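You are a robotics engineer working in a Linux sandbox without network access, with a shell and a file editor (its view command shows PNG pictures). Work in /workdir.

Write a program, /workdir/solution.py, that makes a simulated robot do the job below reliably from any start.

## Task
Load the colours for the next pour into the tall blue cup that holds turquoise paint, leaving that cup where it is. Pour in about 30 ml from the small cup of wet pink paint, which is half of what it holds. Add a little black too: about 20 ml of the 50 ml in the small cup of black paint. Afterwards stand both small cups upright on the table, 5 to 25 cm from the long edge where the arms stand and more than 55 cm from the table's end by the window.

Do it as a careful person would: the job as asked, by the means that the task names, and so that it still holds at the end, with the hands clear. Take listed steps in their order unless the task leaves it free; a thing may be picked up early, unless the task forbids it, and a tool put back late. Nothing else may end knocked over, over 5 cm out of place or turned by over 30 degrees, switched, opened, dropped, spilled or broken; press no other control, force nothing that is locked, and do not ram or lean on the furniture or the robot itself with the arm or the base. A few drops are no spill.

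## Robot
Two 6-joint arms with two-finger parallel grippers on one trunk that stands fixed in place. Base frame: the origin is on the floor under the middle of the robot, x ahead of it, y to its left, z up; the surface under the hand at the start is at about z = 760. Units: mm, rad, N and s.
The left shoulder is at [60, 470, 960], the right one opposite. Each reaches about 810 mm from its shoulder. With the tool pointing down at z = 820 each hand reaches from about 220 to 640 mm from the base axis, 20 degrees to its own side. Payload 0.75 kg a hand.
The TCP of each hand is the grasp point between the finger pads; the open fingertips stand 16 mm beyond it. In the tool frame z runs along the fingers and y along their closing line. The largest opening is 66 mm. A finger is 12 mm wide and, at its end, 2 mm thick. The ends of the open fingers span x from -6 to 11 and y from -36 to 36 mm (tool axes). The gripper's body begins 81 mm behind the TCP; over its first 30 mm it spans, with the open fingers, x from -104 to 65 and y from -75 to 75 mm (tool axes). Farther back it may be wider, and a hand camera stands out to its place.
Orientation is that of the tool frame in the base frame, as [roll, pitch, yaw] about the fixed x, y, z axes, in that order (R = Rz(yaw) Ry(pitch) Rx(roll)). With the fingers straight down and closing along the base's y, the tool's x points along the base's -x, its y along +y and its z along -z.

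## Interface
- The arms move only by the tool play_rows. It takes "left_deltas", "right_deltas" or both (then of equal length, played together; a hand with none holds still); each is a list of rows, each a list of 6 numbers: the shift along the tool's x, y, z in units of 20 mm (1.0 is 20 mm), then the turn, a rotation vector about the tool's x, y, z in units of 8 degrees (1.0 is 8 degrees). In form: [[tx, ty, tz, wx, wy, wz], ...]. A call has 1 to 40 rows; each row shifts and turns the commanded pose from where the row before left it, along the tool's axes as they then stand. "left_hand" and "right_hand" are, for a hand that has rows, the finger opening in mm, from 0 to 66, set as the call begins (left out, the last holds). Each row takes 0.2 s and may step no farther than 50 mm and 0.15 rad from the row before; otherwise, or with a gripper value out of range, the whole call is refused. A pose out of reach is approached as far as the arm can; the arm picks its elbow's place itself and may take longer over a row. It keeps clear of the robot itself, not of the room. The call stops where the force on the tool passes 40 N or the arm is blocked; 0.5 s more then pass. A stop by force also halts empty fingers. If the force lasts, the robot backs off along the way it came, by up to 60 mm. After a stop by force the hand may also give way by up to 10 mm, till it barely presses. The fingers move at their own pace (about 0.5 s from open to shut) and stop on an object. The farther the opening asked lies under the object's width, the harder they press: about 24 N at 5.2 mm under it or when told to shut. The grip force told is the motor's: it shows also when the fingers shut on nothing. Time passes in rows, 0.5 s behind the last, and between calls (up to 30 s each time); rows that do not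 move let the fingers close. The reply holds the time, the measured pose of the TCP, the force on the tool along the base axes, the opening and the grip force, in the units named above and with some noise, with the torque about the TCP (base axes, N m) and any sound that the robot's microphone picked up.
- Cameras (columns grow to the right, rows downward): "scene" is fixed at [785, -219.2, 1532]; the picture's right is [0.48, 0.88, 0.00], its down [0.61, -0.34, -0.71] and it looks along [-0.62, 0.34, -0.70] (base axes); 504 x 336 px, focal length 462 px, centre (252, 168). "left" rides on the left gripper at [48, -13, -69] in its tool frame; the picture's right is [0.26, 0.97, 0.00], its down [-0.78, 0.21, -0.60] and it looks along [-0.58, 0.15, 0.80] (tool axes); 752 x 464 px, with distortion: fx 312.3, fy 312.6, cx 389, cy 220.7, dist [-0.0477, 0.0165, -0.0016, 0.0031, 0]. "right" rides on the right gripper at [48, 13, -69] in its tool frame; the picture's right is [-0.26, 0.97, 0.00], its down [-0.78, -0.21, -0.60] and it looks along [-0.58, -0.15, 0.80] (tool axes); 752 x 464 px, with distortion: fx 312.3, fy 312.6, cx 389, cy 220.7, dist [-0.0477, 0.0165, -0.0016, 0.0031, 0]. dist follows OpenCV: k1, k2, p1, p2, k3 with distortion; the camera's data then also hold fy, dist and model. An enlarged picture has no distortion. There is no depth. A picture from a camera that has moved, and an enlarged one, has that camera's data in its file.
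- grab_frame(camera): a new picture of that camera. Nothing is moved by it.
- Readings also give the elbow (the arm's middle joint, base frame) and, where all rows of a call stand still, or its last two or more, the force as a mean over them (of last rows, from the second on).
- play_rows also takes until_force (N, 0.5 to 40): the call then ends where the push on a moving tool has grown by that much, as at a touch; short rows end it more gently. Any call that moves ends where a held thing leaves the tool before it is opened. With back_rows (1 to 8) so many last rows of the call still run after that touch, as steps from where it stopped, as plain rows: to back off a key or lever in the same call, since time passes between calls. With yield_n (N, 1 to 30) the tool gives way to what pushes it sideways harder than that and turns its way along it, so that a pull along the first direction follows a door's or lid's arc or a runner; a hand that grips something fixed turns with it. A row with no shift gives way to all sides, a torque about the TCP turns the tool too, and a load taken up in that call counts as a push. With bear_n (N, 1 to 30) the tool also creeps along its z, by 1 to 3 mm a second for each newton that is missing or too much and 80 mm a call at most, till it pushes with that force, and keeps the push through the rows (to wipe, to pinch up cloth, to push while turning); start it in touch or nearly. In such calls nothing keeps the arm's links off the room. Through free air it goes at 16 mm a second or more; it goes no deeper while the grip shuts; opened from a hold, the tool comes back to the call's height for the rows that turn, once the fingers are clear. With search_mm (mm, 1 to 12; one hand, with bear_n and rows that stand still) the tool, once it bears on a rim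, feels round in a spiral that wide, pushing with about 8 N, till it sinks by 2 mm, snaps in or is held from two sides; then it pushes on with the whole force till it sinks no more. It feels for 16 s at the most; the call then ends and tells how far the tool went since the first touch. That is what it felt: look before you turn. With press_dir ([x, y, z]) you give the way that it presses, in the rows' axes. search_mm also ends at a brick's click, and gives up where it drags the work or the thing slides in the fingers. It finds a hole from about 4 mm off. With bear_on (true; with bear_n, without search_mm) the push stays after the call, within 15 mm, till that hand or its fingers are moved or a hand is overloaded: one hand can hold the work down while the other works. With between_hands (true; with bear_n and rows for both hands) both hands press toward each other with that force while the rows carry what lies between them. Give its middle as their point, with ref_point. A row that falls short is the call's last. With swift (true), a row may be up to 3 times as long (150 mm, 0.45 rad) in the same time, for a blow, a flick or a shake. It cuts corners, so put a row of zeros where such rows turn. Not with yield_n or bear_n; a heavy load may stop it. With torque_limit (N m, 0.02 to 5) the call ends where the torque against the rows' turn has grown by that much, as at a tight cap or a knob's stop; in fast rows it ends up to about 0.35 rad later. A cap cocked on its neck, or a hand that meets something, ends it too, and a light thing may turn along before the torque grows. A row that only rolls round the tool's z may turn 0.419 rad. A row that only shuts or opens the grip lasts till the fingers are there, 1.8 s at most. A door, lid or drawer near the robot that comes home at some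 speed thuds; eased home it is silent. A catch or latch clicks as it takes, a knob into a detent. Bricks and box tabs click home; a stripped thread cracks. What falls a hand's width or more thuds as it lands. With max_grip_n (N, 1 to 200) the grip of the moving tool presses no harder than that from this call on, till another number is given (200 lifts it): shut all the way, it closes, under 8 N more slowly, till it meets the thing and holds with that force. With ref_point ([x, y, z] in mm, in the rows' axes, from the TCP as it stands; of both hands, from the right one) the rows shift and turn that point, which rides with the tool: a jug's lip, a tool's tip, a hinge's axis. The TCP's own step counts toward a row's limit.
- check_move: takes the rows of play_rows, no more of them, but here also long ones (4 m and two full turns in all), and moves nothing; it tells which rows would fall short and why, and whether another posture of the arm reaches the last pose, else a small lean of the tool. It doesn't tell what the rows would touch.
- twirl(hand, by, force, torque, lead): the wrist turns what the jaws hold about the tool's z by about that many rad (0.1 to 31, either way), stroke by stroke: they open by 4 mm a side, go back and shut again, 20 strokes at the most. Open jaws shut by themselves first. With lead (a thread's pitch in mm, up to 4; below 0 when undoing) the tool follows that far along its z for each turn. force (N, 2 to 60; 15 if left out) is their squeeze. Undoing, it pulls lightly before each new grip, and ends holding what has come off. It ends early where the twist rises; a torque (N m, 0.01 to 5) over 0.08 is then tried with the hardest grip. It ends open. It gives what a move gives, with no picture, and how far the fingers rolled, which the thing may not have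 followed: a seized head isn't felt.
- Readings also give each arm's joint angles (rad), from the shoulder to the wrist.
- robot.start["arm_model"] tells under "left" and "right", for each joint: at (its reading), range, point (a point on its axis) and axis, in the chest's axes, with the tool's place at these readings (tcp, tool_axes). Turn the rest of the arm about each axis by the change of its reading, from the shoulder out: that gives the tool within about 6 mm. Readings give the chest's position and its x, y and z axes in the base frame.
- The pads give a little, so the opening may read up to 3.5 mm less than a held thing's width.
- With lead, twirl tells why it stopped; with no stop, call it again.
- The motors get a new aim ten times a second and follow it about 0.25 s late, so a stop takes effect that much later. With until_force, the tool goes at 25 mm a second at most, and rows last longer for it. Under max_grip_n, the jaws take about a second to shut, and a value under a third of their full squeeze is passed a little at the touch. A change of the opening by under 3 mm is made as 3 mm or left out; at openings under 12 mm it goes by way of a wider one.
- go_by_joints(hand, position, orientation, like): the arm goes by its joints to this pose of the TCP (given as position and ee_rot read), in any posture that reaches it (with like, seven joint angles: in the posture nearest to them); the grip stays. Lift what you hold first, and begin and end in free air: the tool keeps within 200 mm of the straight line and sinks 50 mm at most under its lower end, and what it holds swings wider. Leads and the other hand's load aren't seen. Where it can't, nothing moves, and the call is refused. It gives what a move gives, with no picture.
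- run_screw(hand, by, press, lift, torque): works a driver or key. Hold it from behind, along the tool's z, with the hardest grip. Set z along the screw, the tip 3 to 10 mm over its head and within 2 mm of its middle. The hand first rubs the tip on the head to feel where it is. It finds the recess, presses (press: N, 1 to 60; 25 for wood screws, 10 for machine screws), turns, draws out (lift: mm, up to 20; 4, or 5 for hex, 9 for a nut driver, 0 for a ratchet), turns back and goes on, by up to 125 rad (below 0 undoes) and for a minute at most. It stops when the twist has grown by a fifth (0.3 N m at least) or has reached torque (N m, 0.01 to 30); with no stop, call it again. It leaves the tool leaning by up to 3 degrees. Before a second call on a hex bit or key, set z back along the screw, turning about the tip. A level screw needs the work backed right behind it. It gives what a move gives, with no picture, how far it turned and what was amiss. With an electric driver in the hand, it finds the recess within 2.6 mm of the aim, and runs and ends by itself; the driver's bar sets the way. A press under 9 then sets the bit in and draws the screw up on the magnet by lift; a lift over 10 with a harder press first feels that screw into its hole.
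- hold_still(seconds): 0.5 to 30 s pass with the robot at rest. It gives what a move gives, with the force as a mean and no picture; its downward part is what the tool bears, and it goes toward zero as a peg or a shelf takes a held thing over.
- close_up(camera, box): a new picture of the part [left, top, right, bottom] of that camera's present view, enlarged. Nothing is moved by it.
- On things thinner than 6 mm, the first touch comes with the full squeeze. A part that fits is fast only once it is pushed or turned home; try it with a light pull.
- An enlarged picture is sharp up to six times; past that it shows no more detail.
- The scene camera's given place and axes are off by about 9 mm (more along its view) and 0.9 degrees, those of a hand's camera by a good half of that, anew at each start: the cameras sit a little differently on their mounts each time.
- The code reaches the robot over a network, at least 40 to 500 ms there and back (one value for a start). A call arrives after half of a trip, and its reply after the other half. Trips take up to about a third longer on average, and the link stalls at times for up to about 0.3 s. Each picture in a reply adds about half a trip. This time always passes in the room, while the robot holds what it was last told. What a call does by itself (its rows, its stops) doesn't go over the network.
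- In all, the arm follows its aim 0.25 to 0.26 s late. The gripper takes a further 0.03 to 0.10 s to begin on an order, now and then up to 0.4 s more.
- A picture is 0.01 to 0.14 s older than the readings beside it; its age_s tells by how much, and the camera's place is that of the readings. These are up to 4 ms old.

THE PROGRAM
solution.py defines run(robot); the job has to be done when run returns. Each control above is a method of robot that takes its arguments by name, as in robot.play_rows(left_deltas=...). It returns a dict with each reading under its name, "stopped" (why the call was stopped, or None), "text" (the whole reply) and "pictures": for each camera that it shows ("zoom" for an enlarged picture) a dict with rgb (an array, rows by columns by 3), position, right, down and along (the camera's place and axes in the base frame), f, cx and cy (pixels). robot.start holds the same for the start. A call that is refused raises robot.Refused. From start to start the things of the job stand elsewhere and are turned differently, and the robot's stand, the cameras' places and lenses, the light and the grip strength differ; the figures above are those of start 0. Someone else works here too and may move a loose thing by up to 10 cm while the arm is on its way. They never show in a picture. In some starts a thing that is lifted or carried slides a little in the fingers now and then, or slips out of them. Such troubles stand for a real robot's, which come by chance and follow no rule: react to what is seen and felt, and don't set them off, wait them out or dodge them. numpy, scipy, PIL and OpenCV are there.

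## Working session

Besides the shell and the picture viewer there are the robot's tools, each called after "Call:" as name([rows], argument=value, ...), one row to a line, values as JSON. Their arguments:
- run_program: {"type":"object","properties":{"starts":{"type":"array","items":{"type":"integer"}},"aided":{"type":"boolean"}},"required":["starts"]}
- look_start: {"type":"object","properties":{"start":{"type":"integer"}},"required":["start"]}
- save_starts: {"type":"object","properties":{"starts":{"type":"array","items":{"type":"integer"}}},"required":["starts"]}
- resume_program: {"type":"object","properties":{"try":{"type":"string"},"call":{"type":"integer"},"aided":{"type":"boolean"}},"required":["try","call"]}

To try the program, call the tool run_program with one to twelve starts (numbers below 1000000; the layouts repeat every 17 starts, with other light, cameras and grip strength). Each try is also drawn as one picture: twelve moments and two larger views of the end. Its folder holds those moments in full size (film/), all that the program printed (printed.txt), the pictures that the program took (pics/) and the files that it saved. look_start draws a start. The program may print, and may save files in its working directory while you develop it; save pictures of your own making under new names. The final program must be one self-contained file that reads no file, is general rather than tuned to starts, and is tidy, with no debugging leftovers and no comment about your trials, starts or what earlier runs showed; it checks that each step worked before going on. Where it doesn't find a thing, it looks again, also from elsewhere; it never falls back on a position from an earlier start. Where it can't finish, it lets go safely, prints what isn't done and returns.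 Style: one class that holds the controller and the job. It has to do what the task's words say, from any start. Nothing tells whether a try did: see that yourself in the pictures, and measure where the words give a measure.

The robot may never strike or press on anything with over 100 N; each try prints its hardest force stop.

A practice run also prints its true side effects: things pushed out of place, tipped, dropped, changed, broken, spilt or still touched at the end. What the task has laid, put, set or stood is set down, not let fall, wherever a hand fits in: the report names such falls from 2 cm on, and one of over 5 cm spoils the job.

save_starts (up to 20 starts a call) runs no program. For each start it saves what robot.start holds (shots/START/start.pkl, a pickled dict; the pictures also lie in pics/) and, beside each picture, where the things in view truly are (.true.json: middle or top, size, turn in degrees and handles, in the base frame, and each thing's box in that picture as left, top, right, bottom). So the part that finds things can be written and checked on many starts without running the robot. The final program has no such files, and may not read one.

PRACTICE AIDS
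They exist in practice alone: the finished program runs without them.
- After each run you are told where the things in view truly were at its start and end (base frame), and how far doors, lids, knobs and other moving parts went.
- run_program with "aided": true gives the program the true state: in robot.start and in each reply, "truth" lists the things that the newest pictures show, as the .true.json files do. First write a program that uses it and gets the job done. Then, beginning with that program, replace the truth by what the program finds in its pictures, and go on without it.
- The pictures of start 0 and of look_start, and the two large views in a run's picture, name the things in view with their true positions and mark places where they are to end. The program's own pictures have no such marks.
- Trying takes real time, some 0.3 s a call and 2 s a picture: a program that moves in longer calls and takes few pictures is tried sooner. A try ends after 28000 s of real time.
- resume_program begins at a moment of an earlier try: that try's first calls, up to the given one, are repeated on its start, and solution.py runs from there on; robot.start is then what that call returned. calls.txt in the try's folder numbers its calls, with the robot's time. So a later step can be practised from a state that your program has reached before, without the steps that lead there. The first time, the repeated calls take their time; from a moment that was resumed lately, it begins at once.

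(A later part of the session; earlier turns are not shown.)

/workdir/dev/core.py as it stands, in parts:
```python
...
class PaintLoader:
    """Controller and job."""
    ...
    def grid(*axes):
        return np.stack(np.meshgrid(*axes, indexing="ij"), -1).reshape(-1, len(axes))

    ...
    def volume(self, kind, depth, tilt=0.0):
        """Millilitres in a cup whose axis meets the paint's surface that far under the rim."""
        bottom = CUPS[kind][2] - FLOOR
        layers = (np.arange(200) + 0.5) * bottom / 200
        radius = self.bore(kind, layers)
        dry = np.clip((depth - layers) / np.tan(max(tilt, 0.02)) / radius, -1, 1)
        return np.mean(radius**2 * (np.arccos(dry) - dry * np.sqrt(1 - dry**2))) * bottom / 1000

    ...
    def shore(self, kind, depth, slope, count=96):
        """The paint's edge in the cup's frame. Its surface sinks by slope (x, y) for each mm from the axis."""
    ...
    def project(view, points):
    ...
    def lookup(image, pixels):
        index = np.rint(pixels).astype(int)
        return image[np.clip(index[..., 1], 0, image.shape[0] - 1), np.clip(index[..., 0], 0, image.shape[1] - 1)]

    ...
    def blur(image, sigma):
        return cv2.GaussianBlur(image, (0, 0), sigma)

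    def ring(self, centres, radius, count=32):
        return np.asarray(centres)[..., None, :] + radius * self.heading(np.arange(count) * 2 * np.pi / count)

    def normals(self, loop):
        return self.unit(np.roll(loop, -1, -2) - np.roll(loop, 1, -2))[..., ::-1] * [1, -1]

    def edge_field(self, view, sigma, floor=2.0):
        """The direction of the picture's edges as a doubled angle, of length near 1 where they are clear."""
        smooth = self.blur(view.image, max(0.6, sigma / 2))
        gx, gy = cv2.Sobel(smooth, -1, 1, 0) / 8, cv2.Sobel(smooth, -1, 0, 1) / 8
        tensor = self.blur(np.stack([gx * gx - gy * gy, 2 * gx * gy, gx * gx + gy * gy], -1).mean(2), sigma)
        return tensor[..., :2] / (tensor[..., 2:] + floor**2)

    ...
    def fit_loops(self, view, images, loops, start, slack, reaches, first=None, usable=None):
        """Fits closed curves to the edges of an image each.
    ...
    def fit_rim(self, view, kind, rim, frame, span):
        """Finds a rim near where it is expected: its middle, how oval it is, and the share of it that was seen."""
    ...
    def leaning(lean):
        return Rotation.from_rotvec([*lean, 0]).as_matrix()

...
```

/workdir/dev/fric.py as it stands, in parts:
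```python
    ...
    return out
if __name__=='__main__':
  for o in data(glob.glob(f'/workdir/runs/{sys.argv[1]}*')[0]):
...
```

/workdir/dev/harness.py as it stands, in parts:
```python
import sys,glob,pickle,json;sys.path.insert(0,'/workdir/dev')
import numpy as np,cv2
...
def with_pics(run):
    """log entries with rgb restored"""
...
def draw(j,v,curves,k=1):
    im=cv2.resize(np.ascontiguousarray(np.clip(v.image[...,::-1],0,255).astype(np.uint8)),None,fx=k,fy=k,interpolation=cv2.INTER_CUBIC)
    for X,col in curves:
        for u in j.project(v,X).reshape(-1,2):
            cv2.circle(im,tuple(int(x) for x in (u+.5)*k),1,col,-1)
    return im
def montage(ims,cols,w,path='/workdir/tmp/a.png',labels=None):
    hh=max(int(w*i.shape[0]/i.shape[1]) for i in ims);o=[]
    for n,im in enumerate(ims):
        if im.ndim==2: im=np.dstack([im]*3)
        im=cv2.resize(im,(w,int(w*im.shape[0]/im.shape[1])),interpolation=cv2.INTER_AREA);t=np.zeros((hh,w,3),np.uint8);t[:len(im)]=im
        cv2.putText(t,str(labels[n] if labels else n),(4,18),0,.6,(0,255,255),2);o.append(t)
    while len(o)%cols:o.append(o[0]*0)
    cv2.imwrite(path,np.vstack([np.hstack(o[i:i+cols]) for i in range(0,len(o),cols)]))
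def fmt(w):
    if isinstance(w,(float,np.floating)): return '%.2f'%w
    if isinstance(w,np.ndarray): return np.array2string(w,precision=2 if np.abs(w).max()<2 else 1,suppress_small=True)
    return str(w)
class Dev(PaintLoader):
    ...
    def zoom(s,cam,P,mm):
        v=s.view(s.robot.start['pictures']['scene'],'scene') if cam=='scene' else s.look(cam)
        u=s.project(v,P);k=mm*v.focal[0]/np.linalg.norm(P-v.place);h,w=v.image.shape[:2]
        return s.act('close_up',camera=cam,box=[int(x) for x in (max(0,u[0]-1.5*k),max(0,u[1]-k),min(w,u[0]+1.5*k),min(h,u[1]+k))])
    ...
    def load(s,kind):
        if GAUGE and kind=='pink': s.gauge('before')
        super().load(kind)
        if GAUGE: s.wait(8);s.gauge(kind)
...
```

View /workdir/tmp/b.png

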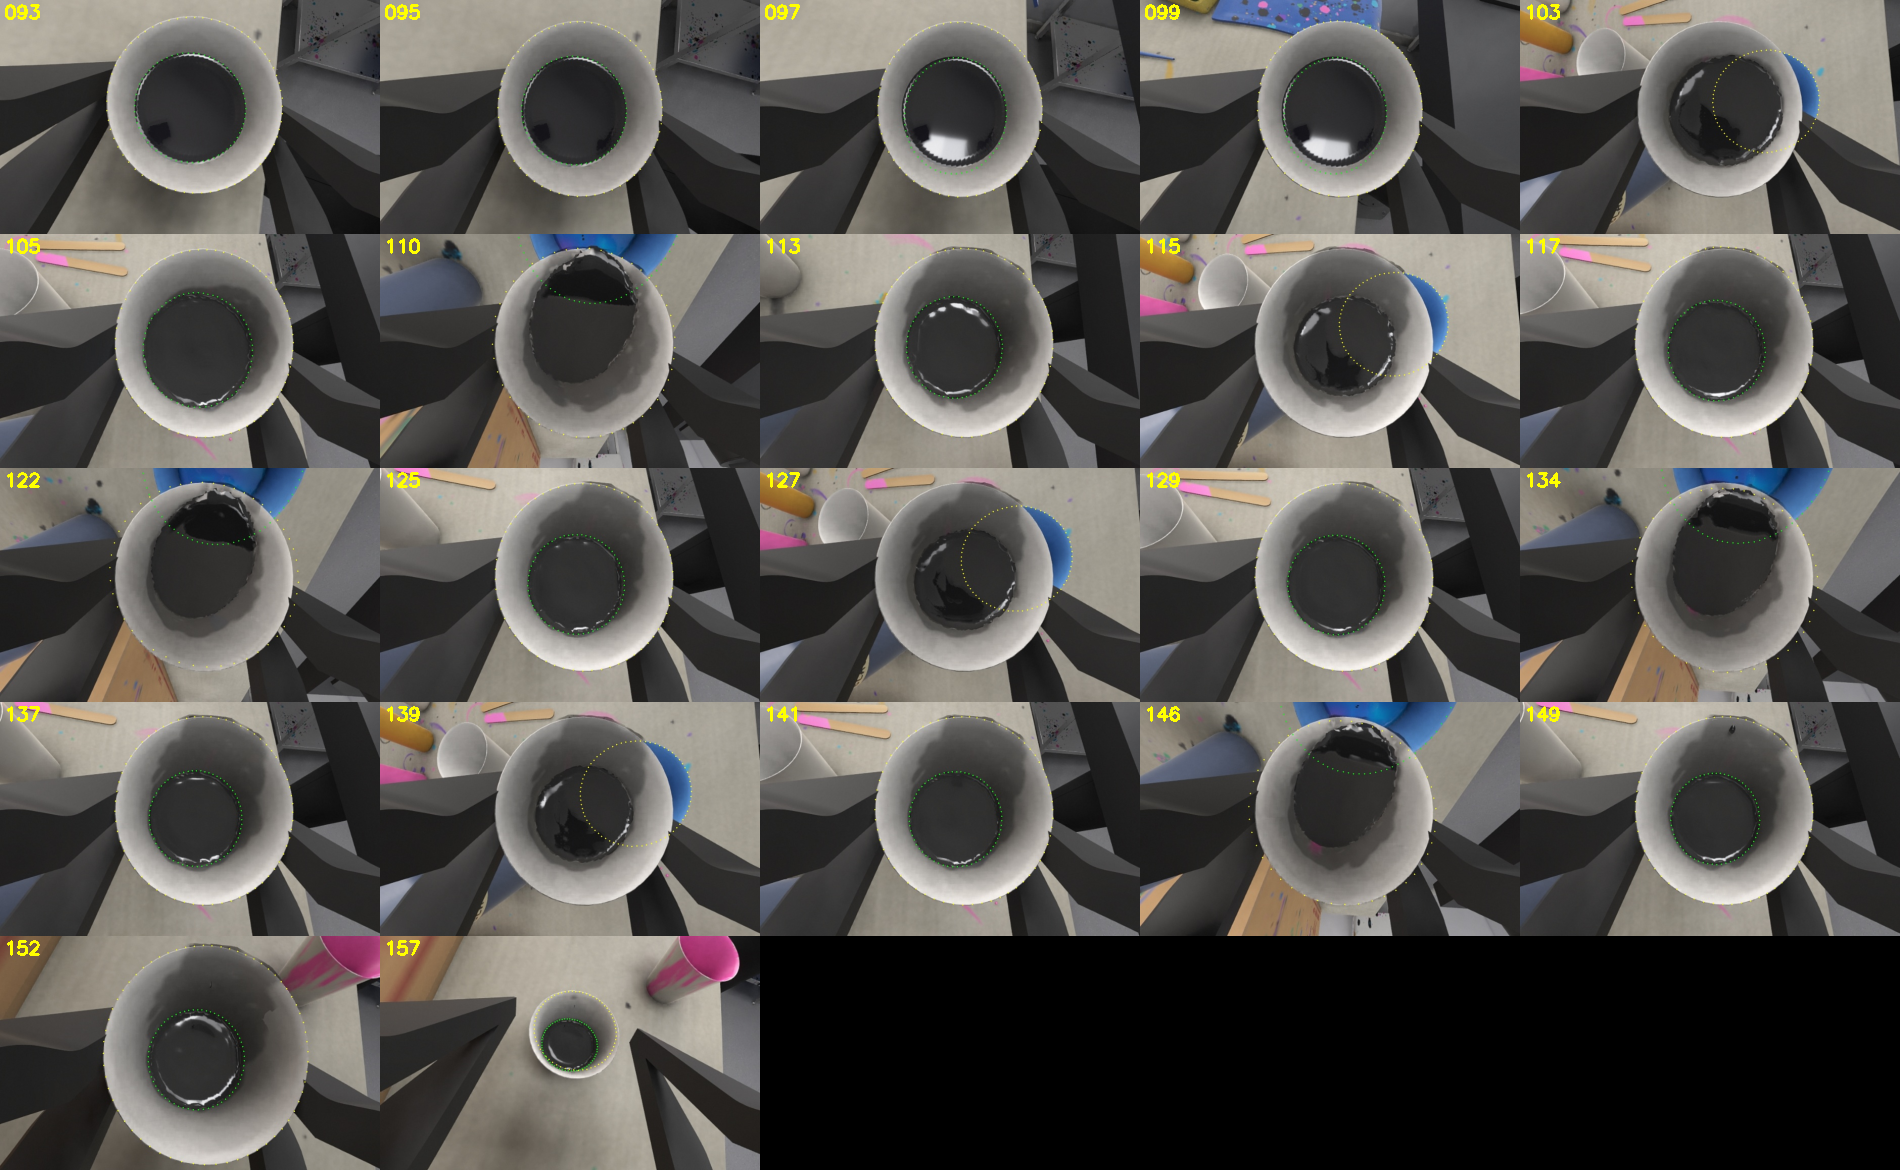

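View /workdir/runs/011_start0/film.png

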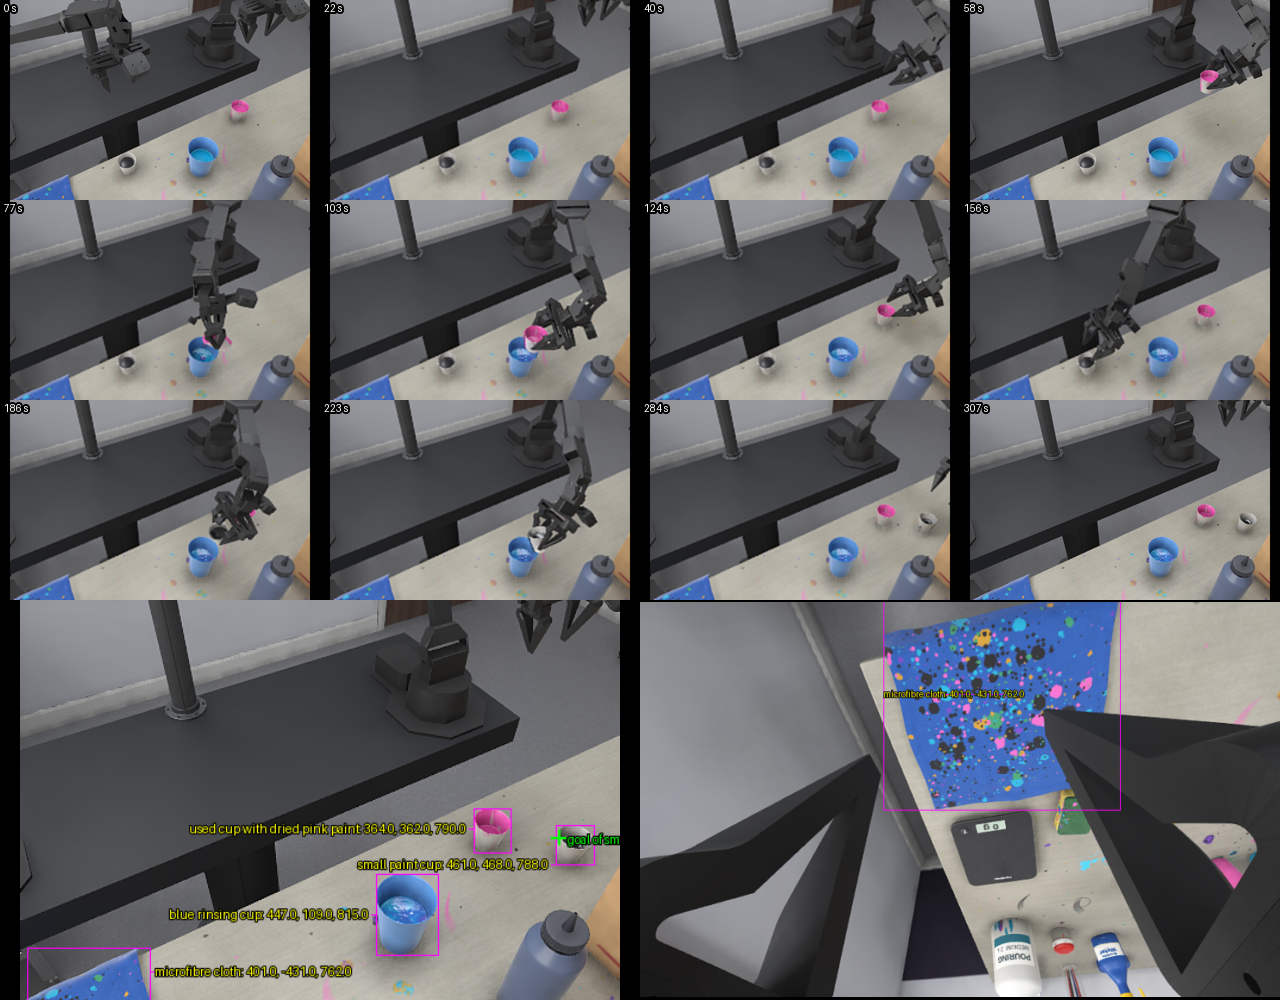

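```bash
cd /workdir; cat >> dev/harness.py <<'E'
def items(f):
    f=open(f,'rb')
    while True:
        try: yield pickle.load(f)
        except EOFError: return
E
cat > dev/gauge.py <<'E'
import sys;sys.path.insert(0,'/workdir/dev')
from harness import *
def level(j,z,rim):
    rim,_,seen=j.fit_rim(z,'blue',rim,np.eye(3),5)
    opt=j.grid(*[np.arange(-12,12.1,.6)]*2,np.arange(40,100,.5));f=j.edge_field(z,1.5,1.)
    best=[]
    for d in np.arange(40,100,.5):
        sh=j.grid(*[np.arange(-12,12.1,.6)]*2,[0]);e=rim+j.shore('blue',d,[0,0],64);px=j.project(z,e);mv=j.project(z,e.mean(0)+sh)-j.project(z,e.mean(0))
        nx,ny=j.normals(px).T;ed=j.lookup(f,px+mv[:,None]);sc=(ed[...,0]*(nx*nx-ny*ny)+ed[...,1]*2*nx*ny).mean(-1);best.append((sc.max(),d,sh[sc.argmax()]))
    top=max(b[0] for b in best);_,d,sh=[b for i,b in enumerate(best[1:-1],1) if b[0]>.85*top and b[0]>=best[i-1][0] and b[0]>=best[i+1][0]][0]
    circle=j.ring(np.zeros(3),44.,128);sm=j.blur(z.image,1.)
    lp=lambda x:[x[:3]+c@j.leaning(x[3:5]).T for c in (circle,j.shore('blue',x[5],[0,0],128))]
    st=np.array([*rim,0,0,d]);x,h=j.fit_loops(z,[sm,sm],lp,st,np.array([5,5,5,.1,.1,3]),(3,2,2),[lp(st)[0],lp(st)[1]+sh])
    return j.volume('blue',x[5]),lp(x),h
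if __name__=='__main__':
    ims=[];lab=[]
    for run in sorted(sum((glob.glob(f'/workdir/runs/{a}') for a in sys.argv[1:]),[])):
        j=PaintLoader(SimpleNamespace(start=load(run)[0][3]));V=[]
        for tag,z,rim in items(run+'/blue.pkl'):
            v,lp,h=level(j,z,rim);V.append(v);ims.append(draw(j,z,[(lp[0][::3],(0,255,255)),(lp[1][::3],(0,255,0))])[:,140:610]);lab.append(f'{run[-3:]} {tag} {v:.1f}')
        print(run[-12:],fmt(np.array(V)),fmt(np.diff(V)) if len(V)>1 else '')
    montage(ims,3 if len(ims)<7 else 6,620 if len(ims)<7 else 320,labels=lab)
E
python dev/gauge.py 011_start0 011_start3
```

```text
s/011_start0 [197.9 201.4 202. ] [3.6 0.5]
s/011_start3 [196.9 222.1] [25.2]
```

View /workdir/tmp/a.png

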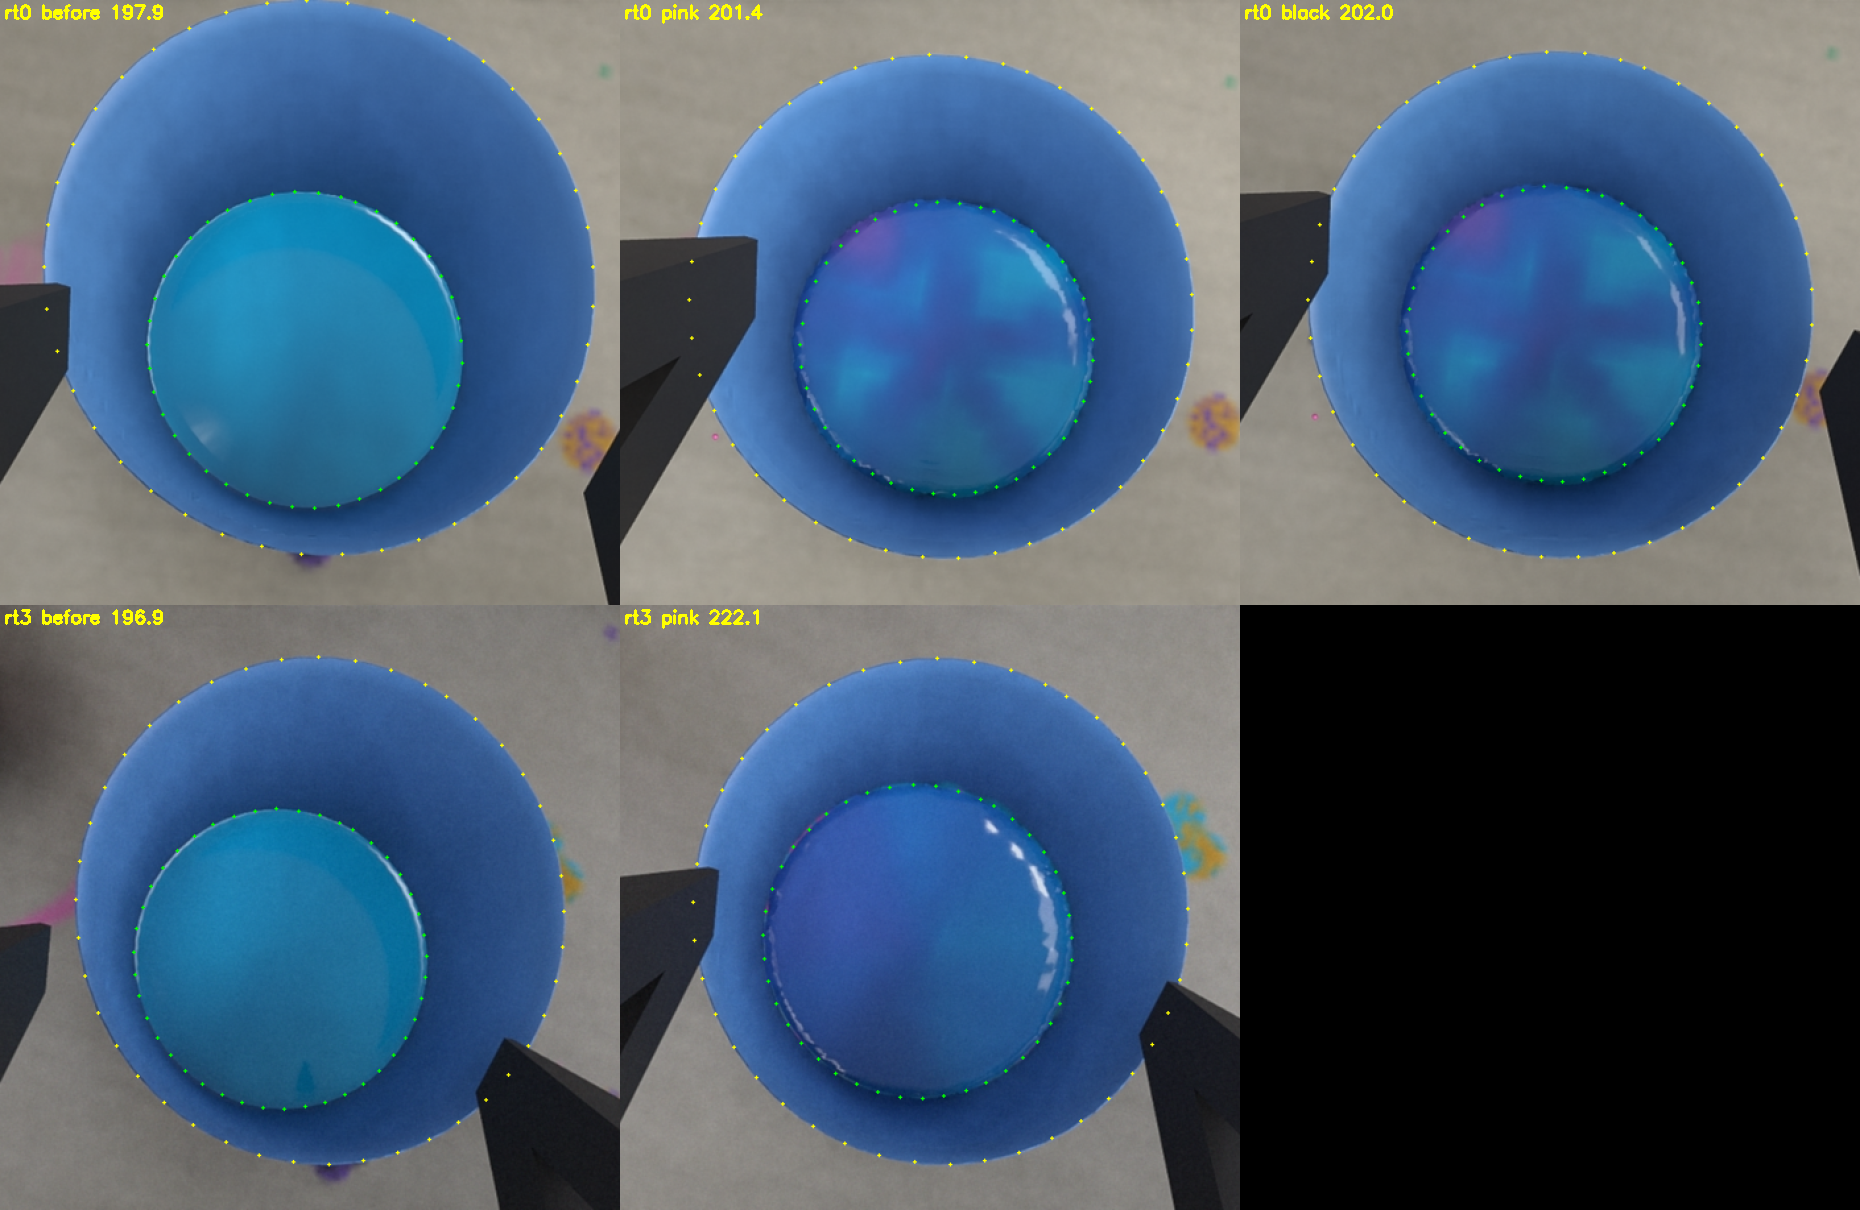

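```bash
cd /workdir; ls runs/010_start0/film runs/011_start0/film | head -40; python - <<'E'
import sys;sys.path.insert(0,'/workdir/dev')
from harness import *
ims=[];lab=[]
for f in sorted(glob.glob('runs/010_start0/pics/*zoom.png')):
    ims.append(cv2.imread(f));lab.append('10 '+f[-12:-9])
for run in ('010_start0','011_start0'):
  for f in sorted(glob.glob(f'runs/{run}/film/*.png'))[3:12]:
    im=cv2.imread(f)
    if im.shape[1]==504: ims.append(cv2.resize(im[210:280,272:377],None,fx=4,fy=4,interpolation=cv2.INTER_CUBIC));lab.append(run[:3]+f.split('/')[-1][:8])
montage(ims,6,320,labels=lab)
E
```

```text
runs/010_start0/film:
00_0s.png
01_16s.png
02_34s.png
03_46s.png
04_60s.png
05_70s.png
06_91s.png
07_106s.png
08_119s.png
09_136s.png
10_163s.png
11_178s.png

runs/011_start0/film:
00_0s.png
01_22s.png
02_40s.png
03_58s.png
04_77s.png
05_103s.png
06_124s.png
07_156s.png
08_186s.png
09_223s.png
10_284s.png
11_307s.png
```

View /workdir/tmp/a.png

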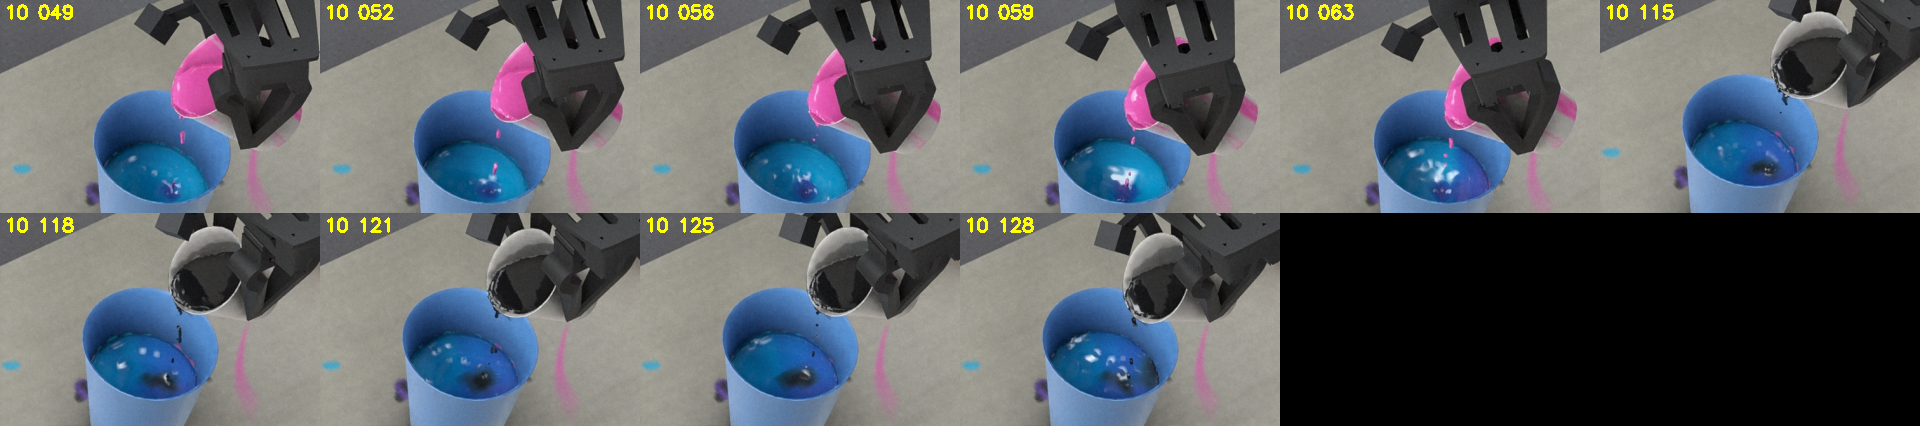

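```bash
cd /workdir; python - <<'E'
import sys;sys.path.insert(0,'/workdir/dev')
from harness import *
ims=[];lab=[]
for run in ('011_start0','010_start0'):
  for f in sorted(glob.glob(f'runs/{run}/film/*.png'))[3:12]:
    im=cv2.imread(f);k=im.shape[1]/504
    ims.append(cv2.resize(im[int(185*k):int(305*k),int(252*k):int(397*k)],None,fx=4,fy=4,interpolation=cv2.INTER_CUBIC));lab.append(run[:3]+f.split('/')[-1][:8])
print(im.shape)
for n,nm,kw,d in with_pics('011_start0'):
    if n in (48,60,110,122,134,146): ims.append(d['pictures']['left']['rgb'][:200,280:600,::-1]);lab.append(n)
montage(ims,6,320,labels=lab)
E
```

```text
(400, 640, 3)
```

View /workdir/tmp/a.png

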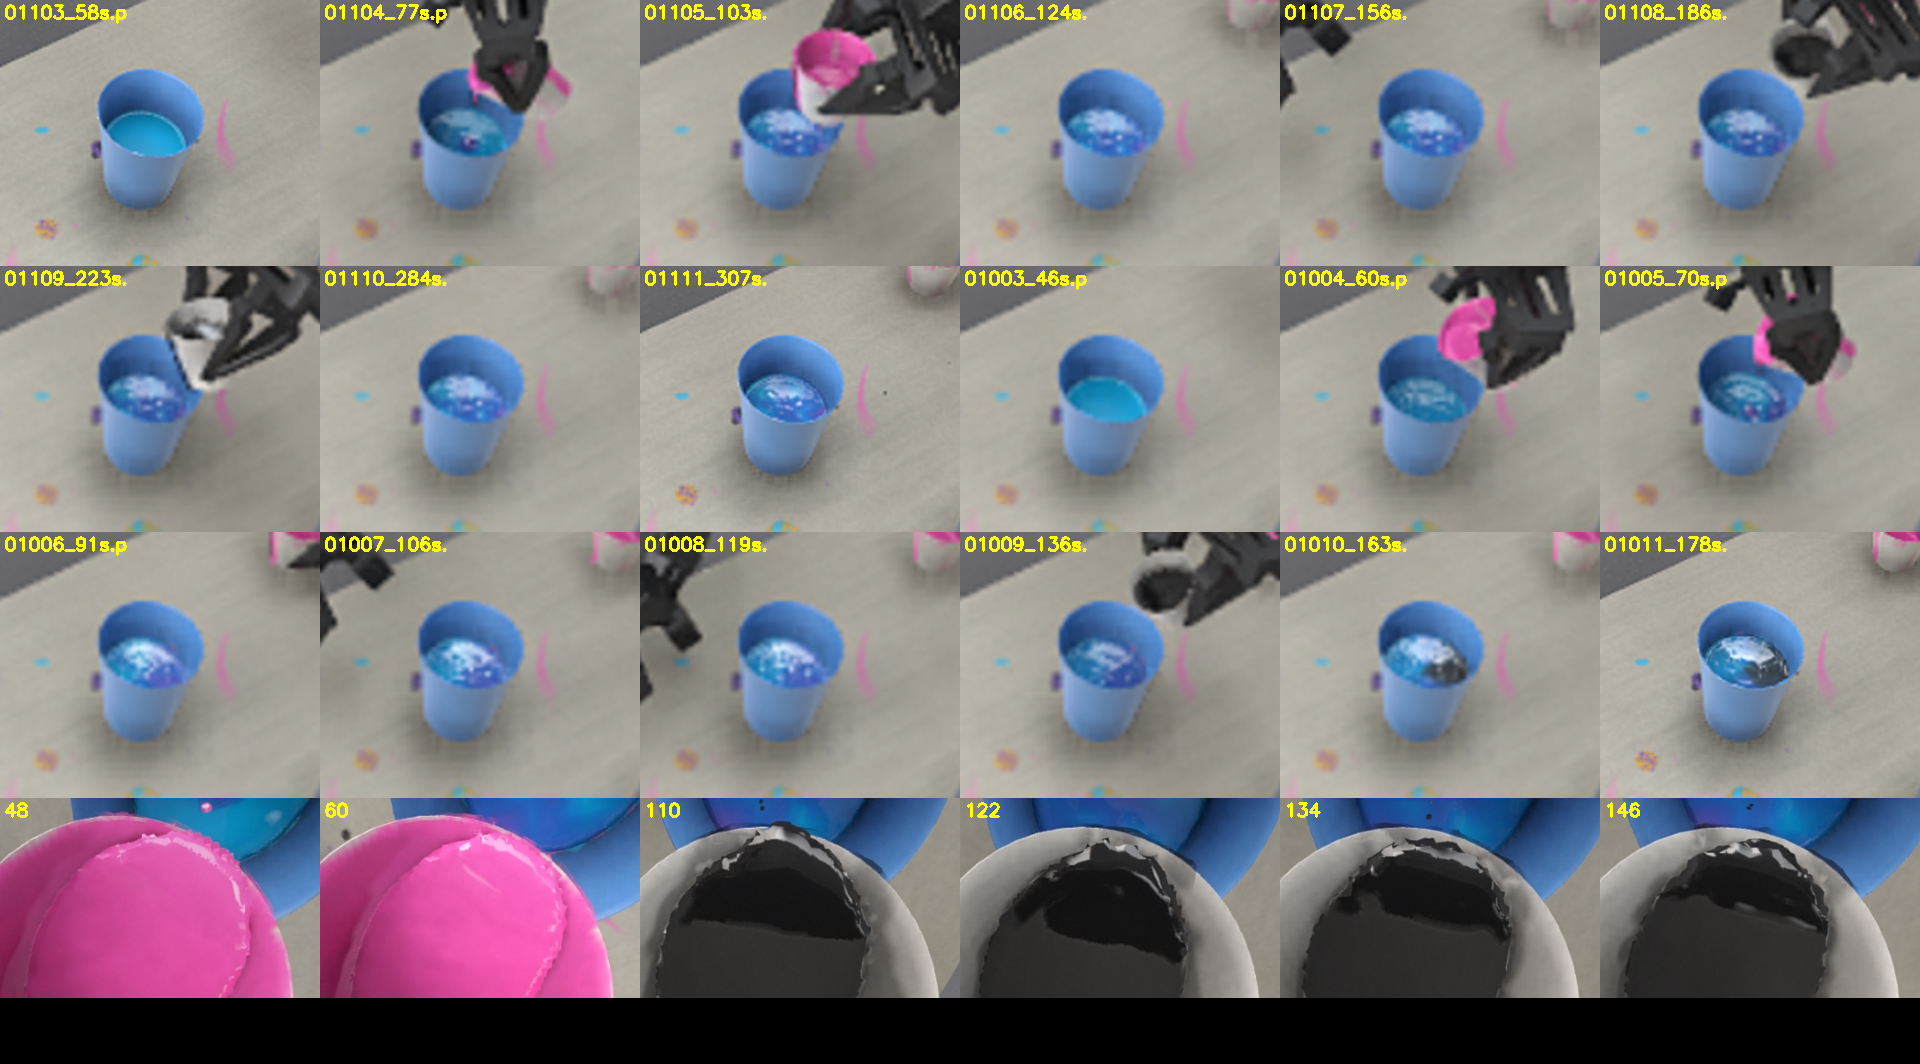

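```bash
cd /workdir; grep -v " scene " runs/011_start6/printed.txt | head -42 | cut -c1-180; python - <<'E'
import sys;sys.path.insert(0,'/workdir/dev')
from harness import *
fs=sorted(glob.glob('runs/011_start6/fit*'));ims=[cv2.imread(f) for f in fs if int(f[-7:-4]) in (44,47,50,83,90,93,102,105,107)];lab=[f[-7:-4] for f in fs if int(f[-7:-4]) in (44,47,50,83,90,93,102,105,107)]
for f in sorted(glob.glob('runs/011_start6/film/*'))[7:11]: ims.append(cv2.imread(f));lab.append(f[-9:])
montage(ims,3,630,labels=lab)
E
```

```text
13 22.0 survey -709.50 [ -0. 212.] [200.1 152.5] [-56.3 379.1] [-136.3  179.2]
19 33.2 plan pink left 1 [-75. -60. 105.]
22 38.7 high 0.98 [ 7.2 -6.1  0. ]
24 41.2 low 0.97 [ 5.1 -3.8  0. ]
26 44.0 standing ml 57.4 sure 0.45 [0.98 0.65] moved [-2.5 -2.4 -3.5] lean [-2.6 -1. ] ov -0.002 -0.015 w 66.0 F 0.1 true tilt 0 err [ 0.3  2.8 -1.8]
29 49.0 at cup [1.9 2.2 0.4] 0.95
30 49.0 open ml 61.3 sure 0.29 [0.91 0.52] moved [ 0.37 -0.35  0.18] lean [ 2.2 -0.1] ov -0.010 -0.003 w 66.0 F 0.0 true tilt 0 err [-2.6  4.3 -2.6]
31 52.4 shut 52.20 9.30
32 52.4 held ml 54.9 sure 0.30 [0.9  0.44] moved [ 2.7  3.6 -0.8] lean [4.8 1.9] ov 0.027 -0.031 w 52.2 F 9.3 true tilt 0 err [-3.2  4.5 -3.7]
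34 55.5 held ml 58.7 sure 0.36 [0.93 0.55] moved [ 1.9  2.9 -1.6] lean [ 1.86 -1.32] ov 0.011 0.008 w 52.2 F 9.6 true tilt 0 err [-2.4  3.5 -4.3]
36 58.1 held ml 60.0 sure 0.33 [0.85 0.49] moved [1.   0.73 0.72] lean [3.  2.8] ov 0.026 0.008 w 52.2 F 8.8 true tilt 2 err [-3.   4.3 -3.1]
38 61.2 held ml 55.9 sure 0.33 [0.97 0.38] moved [0.64 1.01 1.83] lean [4.4 3. ] ov 0.031 -0.044 w 52.2 F 9.3 true tilt 2 err [-2.9  4.4 -2.9]
40 64.3 held ml 59.9 sure 0.37 [0.9  0.55] moved [0.02 0.9  1.64] lean [2.1 3.4] ov 0.026 0.014 w 52.2 F 8.9 true tilt 2 err [-3.4  3.8 -4.1]
42 68.5 held ml 55.3 sure 0.32 [0.95 0.35] moved [0.87 0.36 1.01] lean [5.1 3.2] ov 0.036 -0.042 w 52.2 F 9.0 true tilt 2 err [-0.9  2.4 -0.9]
44 71.6 held ml 55.5 sure 0.31 [0.96 0.34] moved [1.3 0.2 2.9] lean [4.6 2.9] ov 0.034 -0.041 w 52.2 F 9.6 true tilt 2 err [-0.8  2.5 -0.1]
46 74.7 held ml 59.6 sure 0.34 [0.94 0.49] moved [1.3 0.2 4. ] lean [3.7 2.2] ov 0.030 0.010 w 52.2 F 8.9 true tilt 2 err [-0.4  2.  -1. ]
Trying again, as the pink cup isn't seen clearly in the fingers.
48 78.8 place 2.40 [900. 150.] -75.64
51 82.9 held ml 59.6 sure 0.39 [0.87 0.6 ] moved [-0.6  -0.21 -1.02] lean [2.8 2.9] ov 0.025 0.015 w 52.2 F 9.1 true tilt 2 err [-2.8  3.7 -3.2]
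52 87.0 down [ 3.3 -1.6 -2.4] [-9.8, 4.3, 10.3] 52.20
56 92.8 standing ml 64.2 sure 0.44 [1.   0.68] moved [-2.7  1.4  7.8] lean [6.4 1.8] ov 0.013 0.032 w 66.0 F 0.1 true tilt 0 err [-2.4  9.4 -0.6]
59 97.2 plan pink left 1 [-75. -60. 105.]
61 98.7 high 0.98 [ 5.  -6.1  0. ]
63 101.1 low 0.97 [ 2.9 -1.6  0. ]
65 104.0 standing ml 57.0 sure 0.45 [0.98 0.69] moved [-2.8 -1.9 -4.8] lean [-3.  -1.2] ov -0.005 -0.019 w 66.0 F 0.0 true tilt 0 err [ 0.4  3.1 -2.4]
68 108.7 at cup [ 1.8  2.1 -0.4] 0.98
69 108.7 open ml 61.2 sure 0.33 [0.91 0.62] moved [ 0.44 -0.39  0.24] lean [2.4 0.1] ov -0.011 -0.003 w 66.0 F 0.1 true tilt 0 err [-2.2  4.5 -2.8]
70 112.3 shut 51.60 9.20
71 112.3 held ml 54.8 sure 0.29 [0.91 0.41] moved [ 3.   3.1 -0.1] lean [5.4 2.2] ov 0.029 -0.031 w 51.6 F 9.2 true tilt 0 err [-3.3  4.5 -3.4]
73 115.4 held ml 58.4 sure 0.40 [0.93 0.61] moved [ 2.   2.3 -1. ] lean [ 2.  -1.2] ov 0.011 0.009 w 51.6 F 9.2 true tilt 0 err [-2.4  3.5 -4. ]
75 118.0 held ml 59.2 sure 0.42 [0.93 0.52] moved [1.26 0.66 1.21] lean [4.9 3.1] ov 0.033 0.004 w 51.6 F 9.1 true tilt 2 err [-2.2  4.1 -3. ]
77 122.2 held ml 55.2 sure 0.33 [0.95 0.34] moved [0.61 0.36 0.43] lean [5.8 3.4] ov 0.038 -0.041 w 51.6 F 9.1 true tilt 2 err [-1.1  2.2 -0.5]
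79 125.3 held ml 58.9 sure 0.35 [0.97 0.49] moved [0.39 0.91 1.89] lean [5.3 3. ] ov 0.036 0.007 w 51.6 F 9.1 true tilt 2 err [-0.3  2.2 -1. ]
80 125.3 pour plan 0.62 [-75.3 -60.  120. ]
83 133.2 arc 0.36 0.38
83 133.2 blue [ 3.1 -6.  11.3] err [-1.7 -2.4  3.7]
85 135.8 held ml 57.5 sure 0.40 [0.93 0.62] moved [ 0.2 -1.2  2.1] lean [1.71 1.35] ov 0.005 0.019 w 49.8 F 9.3 true tilt 5 err [-0.7 -2.7  2.4]
86 140.4 lip err [-0.1  2.  -3.3]
87 140.4 before [-0.72  0.52 -0.56] 0.94
90 147.3 tilt 54.4 read 54.2 true 56 pos [ 1.9  2.6 -5.9] off blue [ 2.2  0.5 -8.6]
93 153.2 held ml 32.5 sure 0.67 [0.92 0.98] moved [-0.57  0.23 -0.53] lean [1.  2.2] ov 0.007 0.047 w 49.8 F 9.2 true tilt 5 err [-1.6 -3.3  2.4]
93 153.2 round pink poured 26.38 extra -2.00
```

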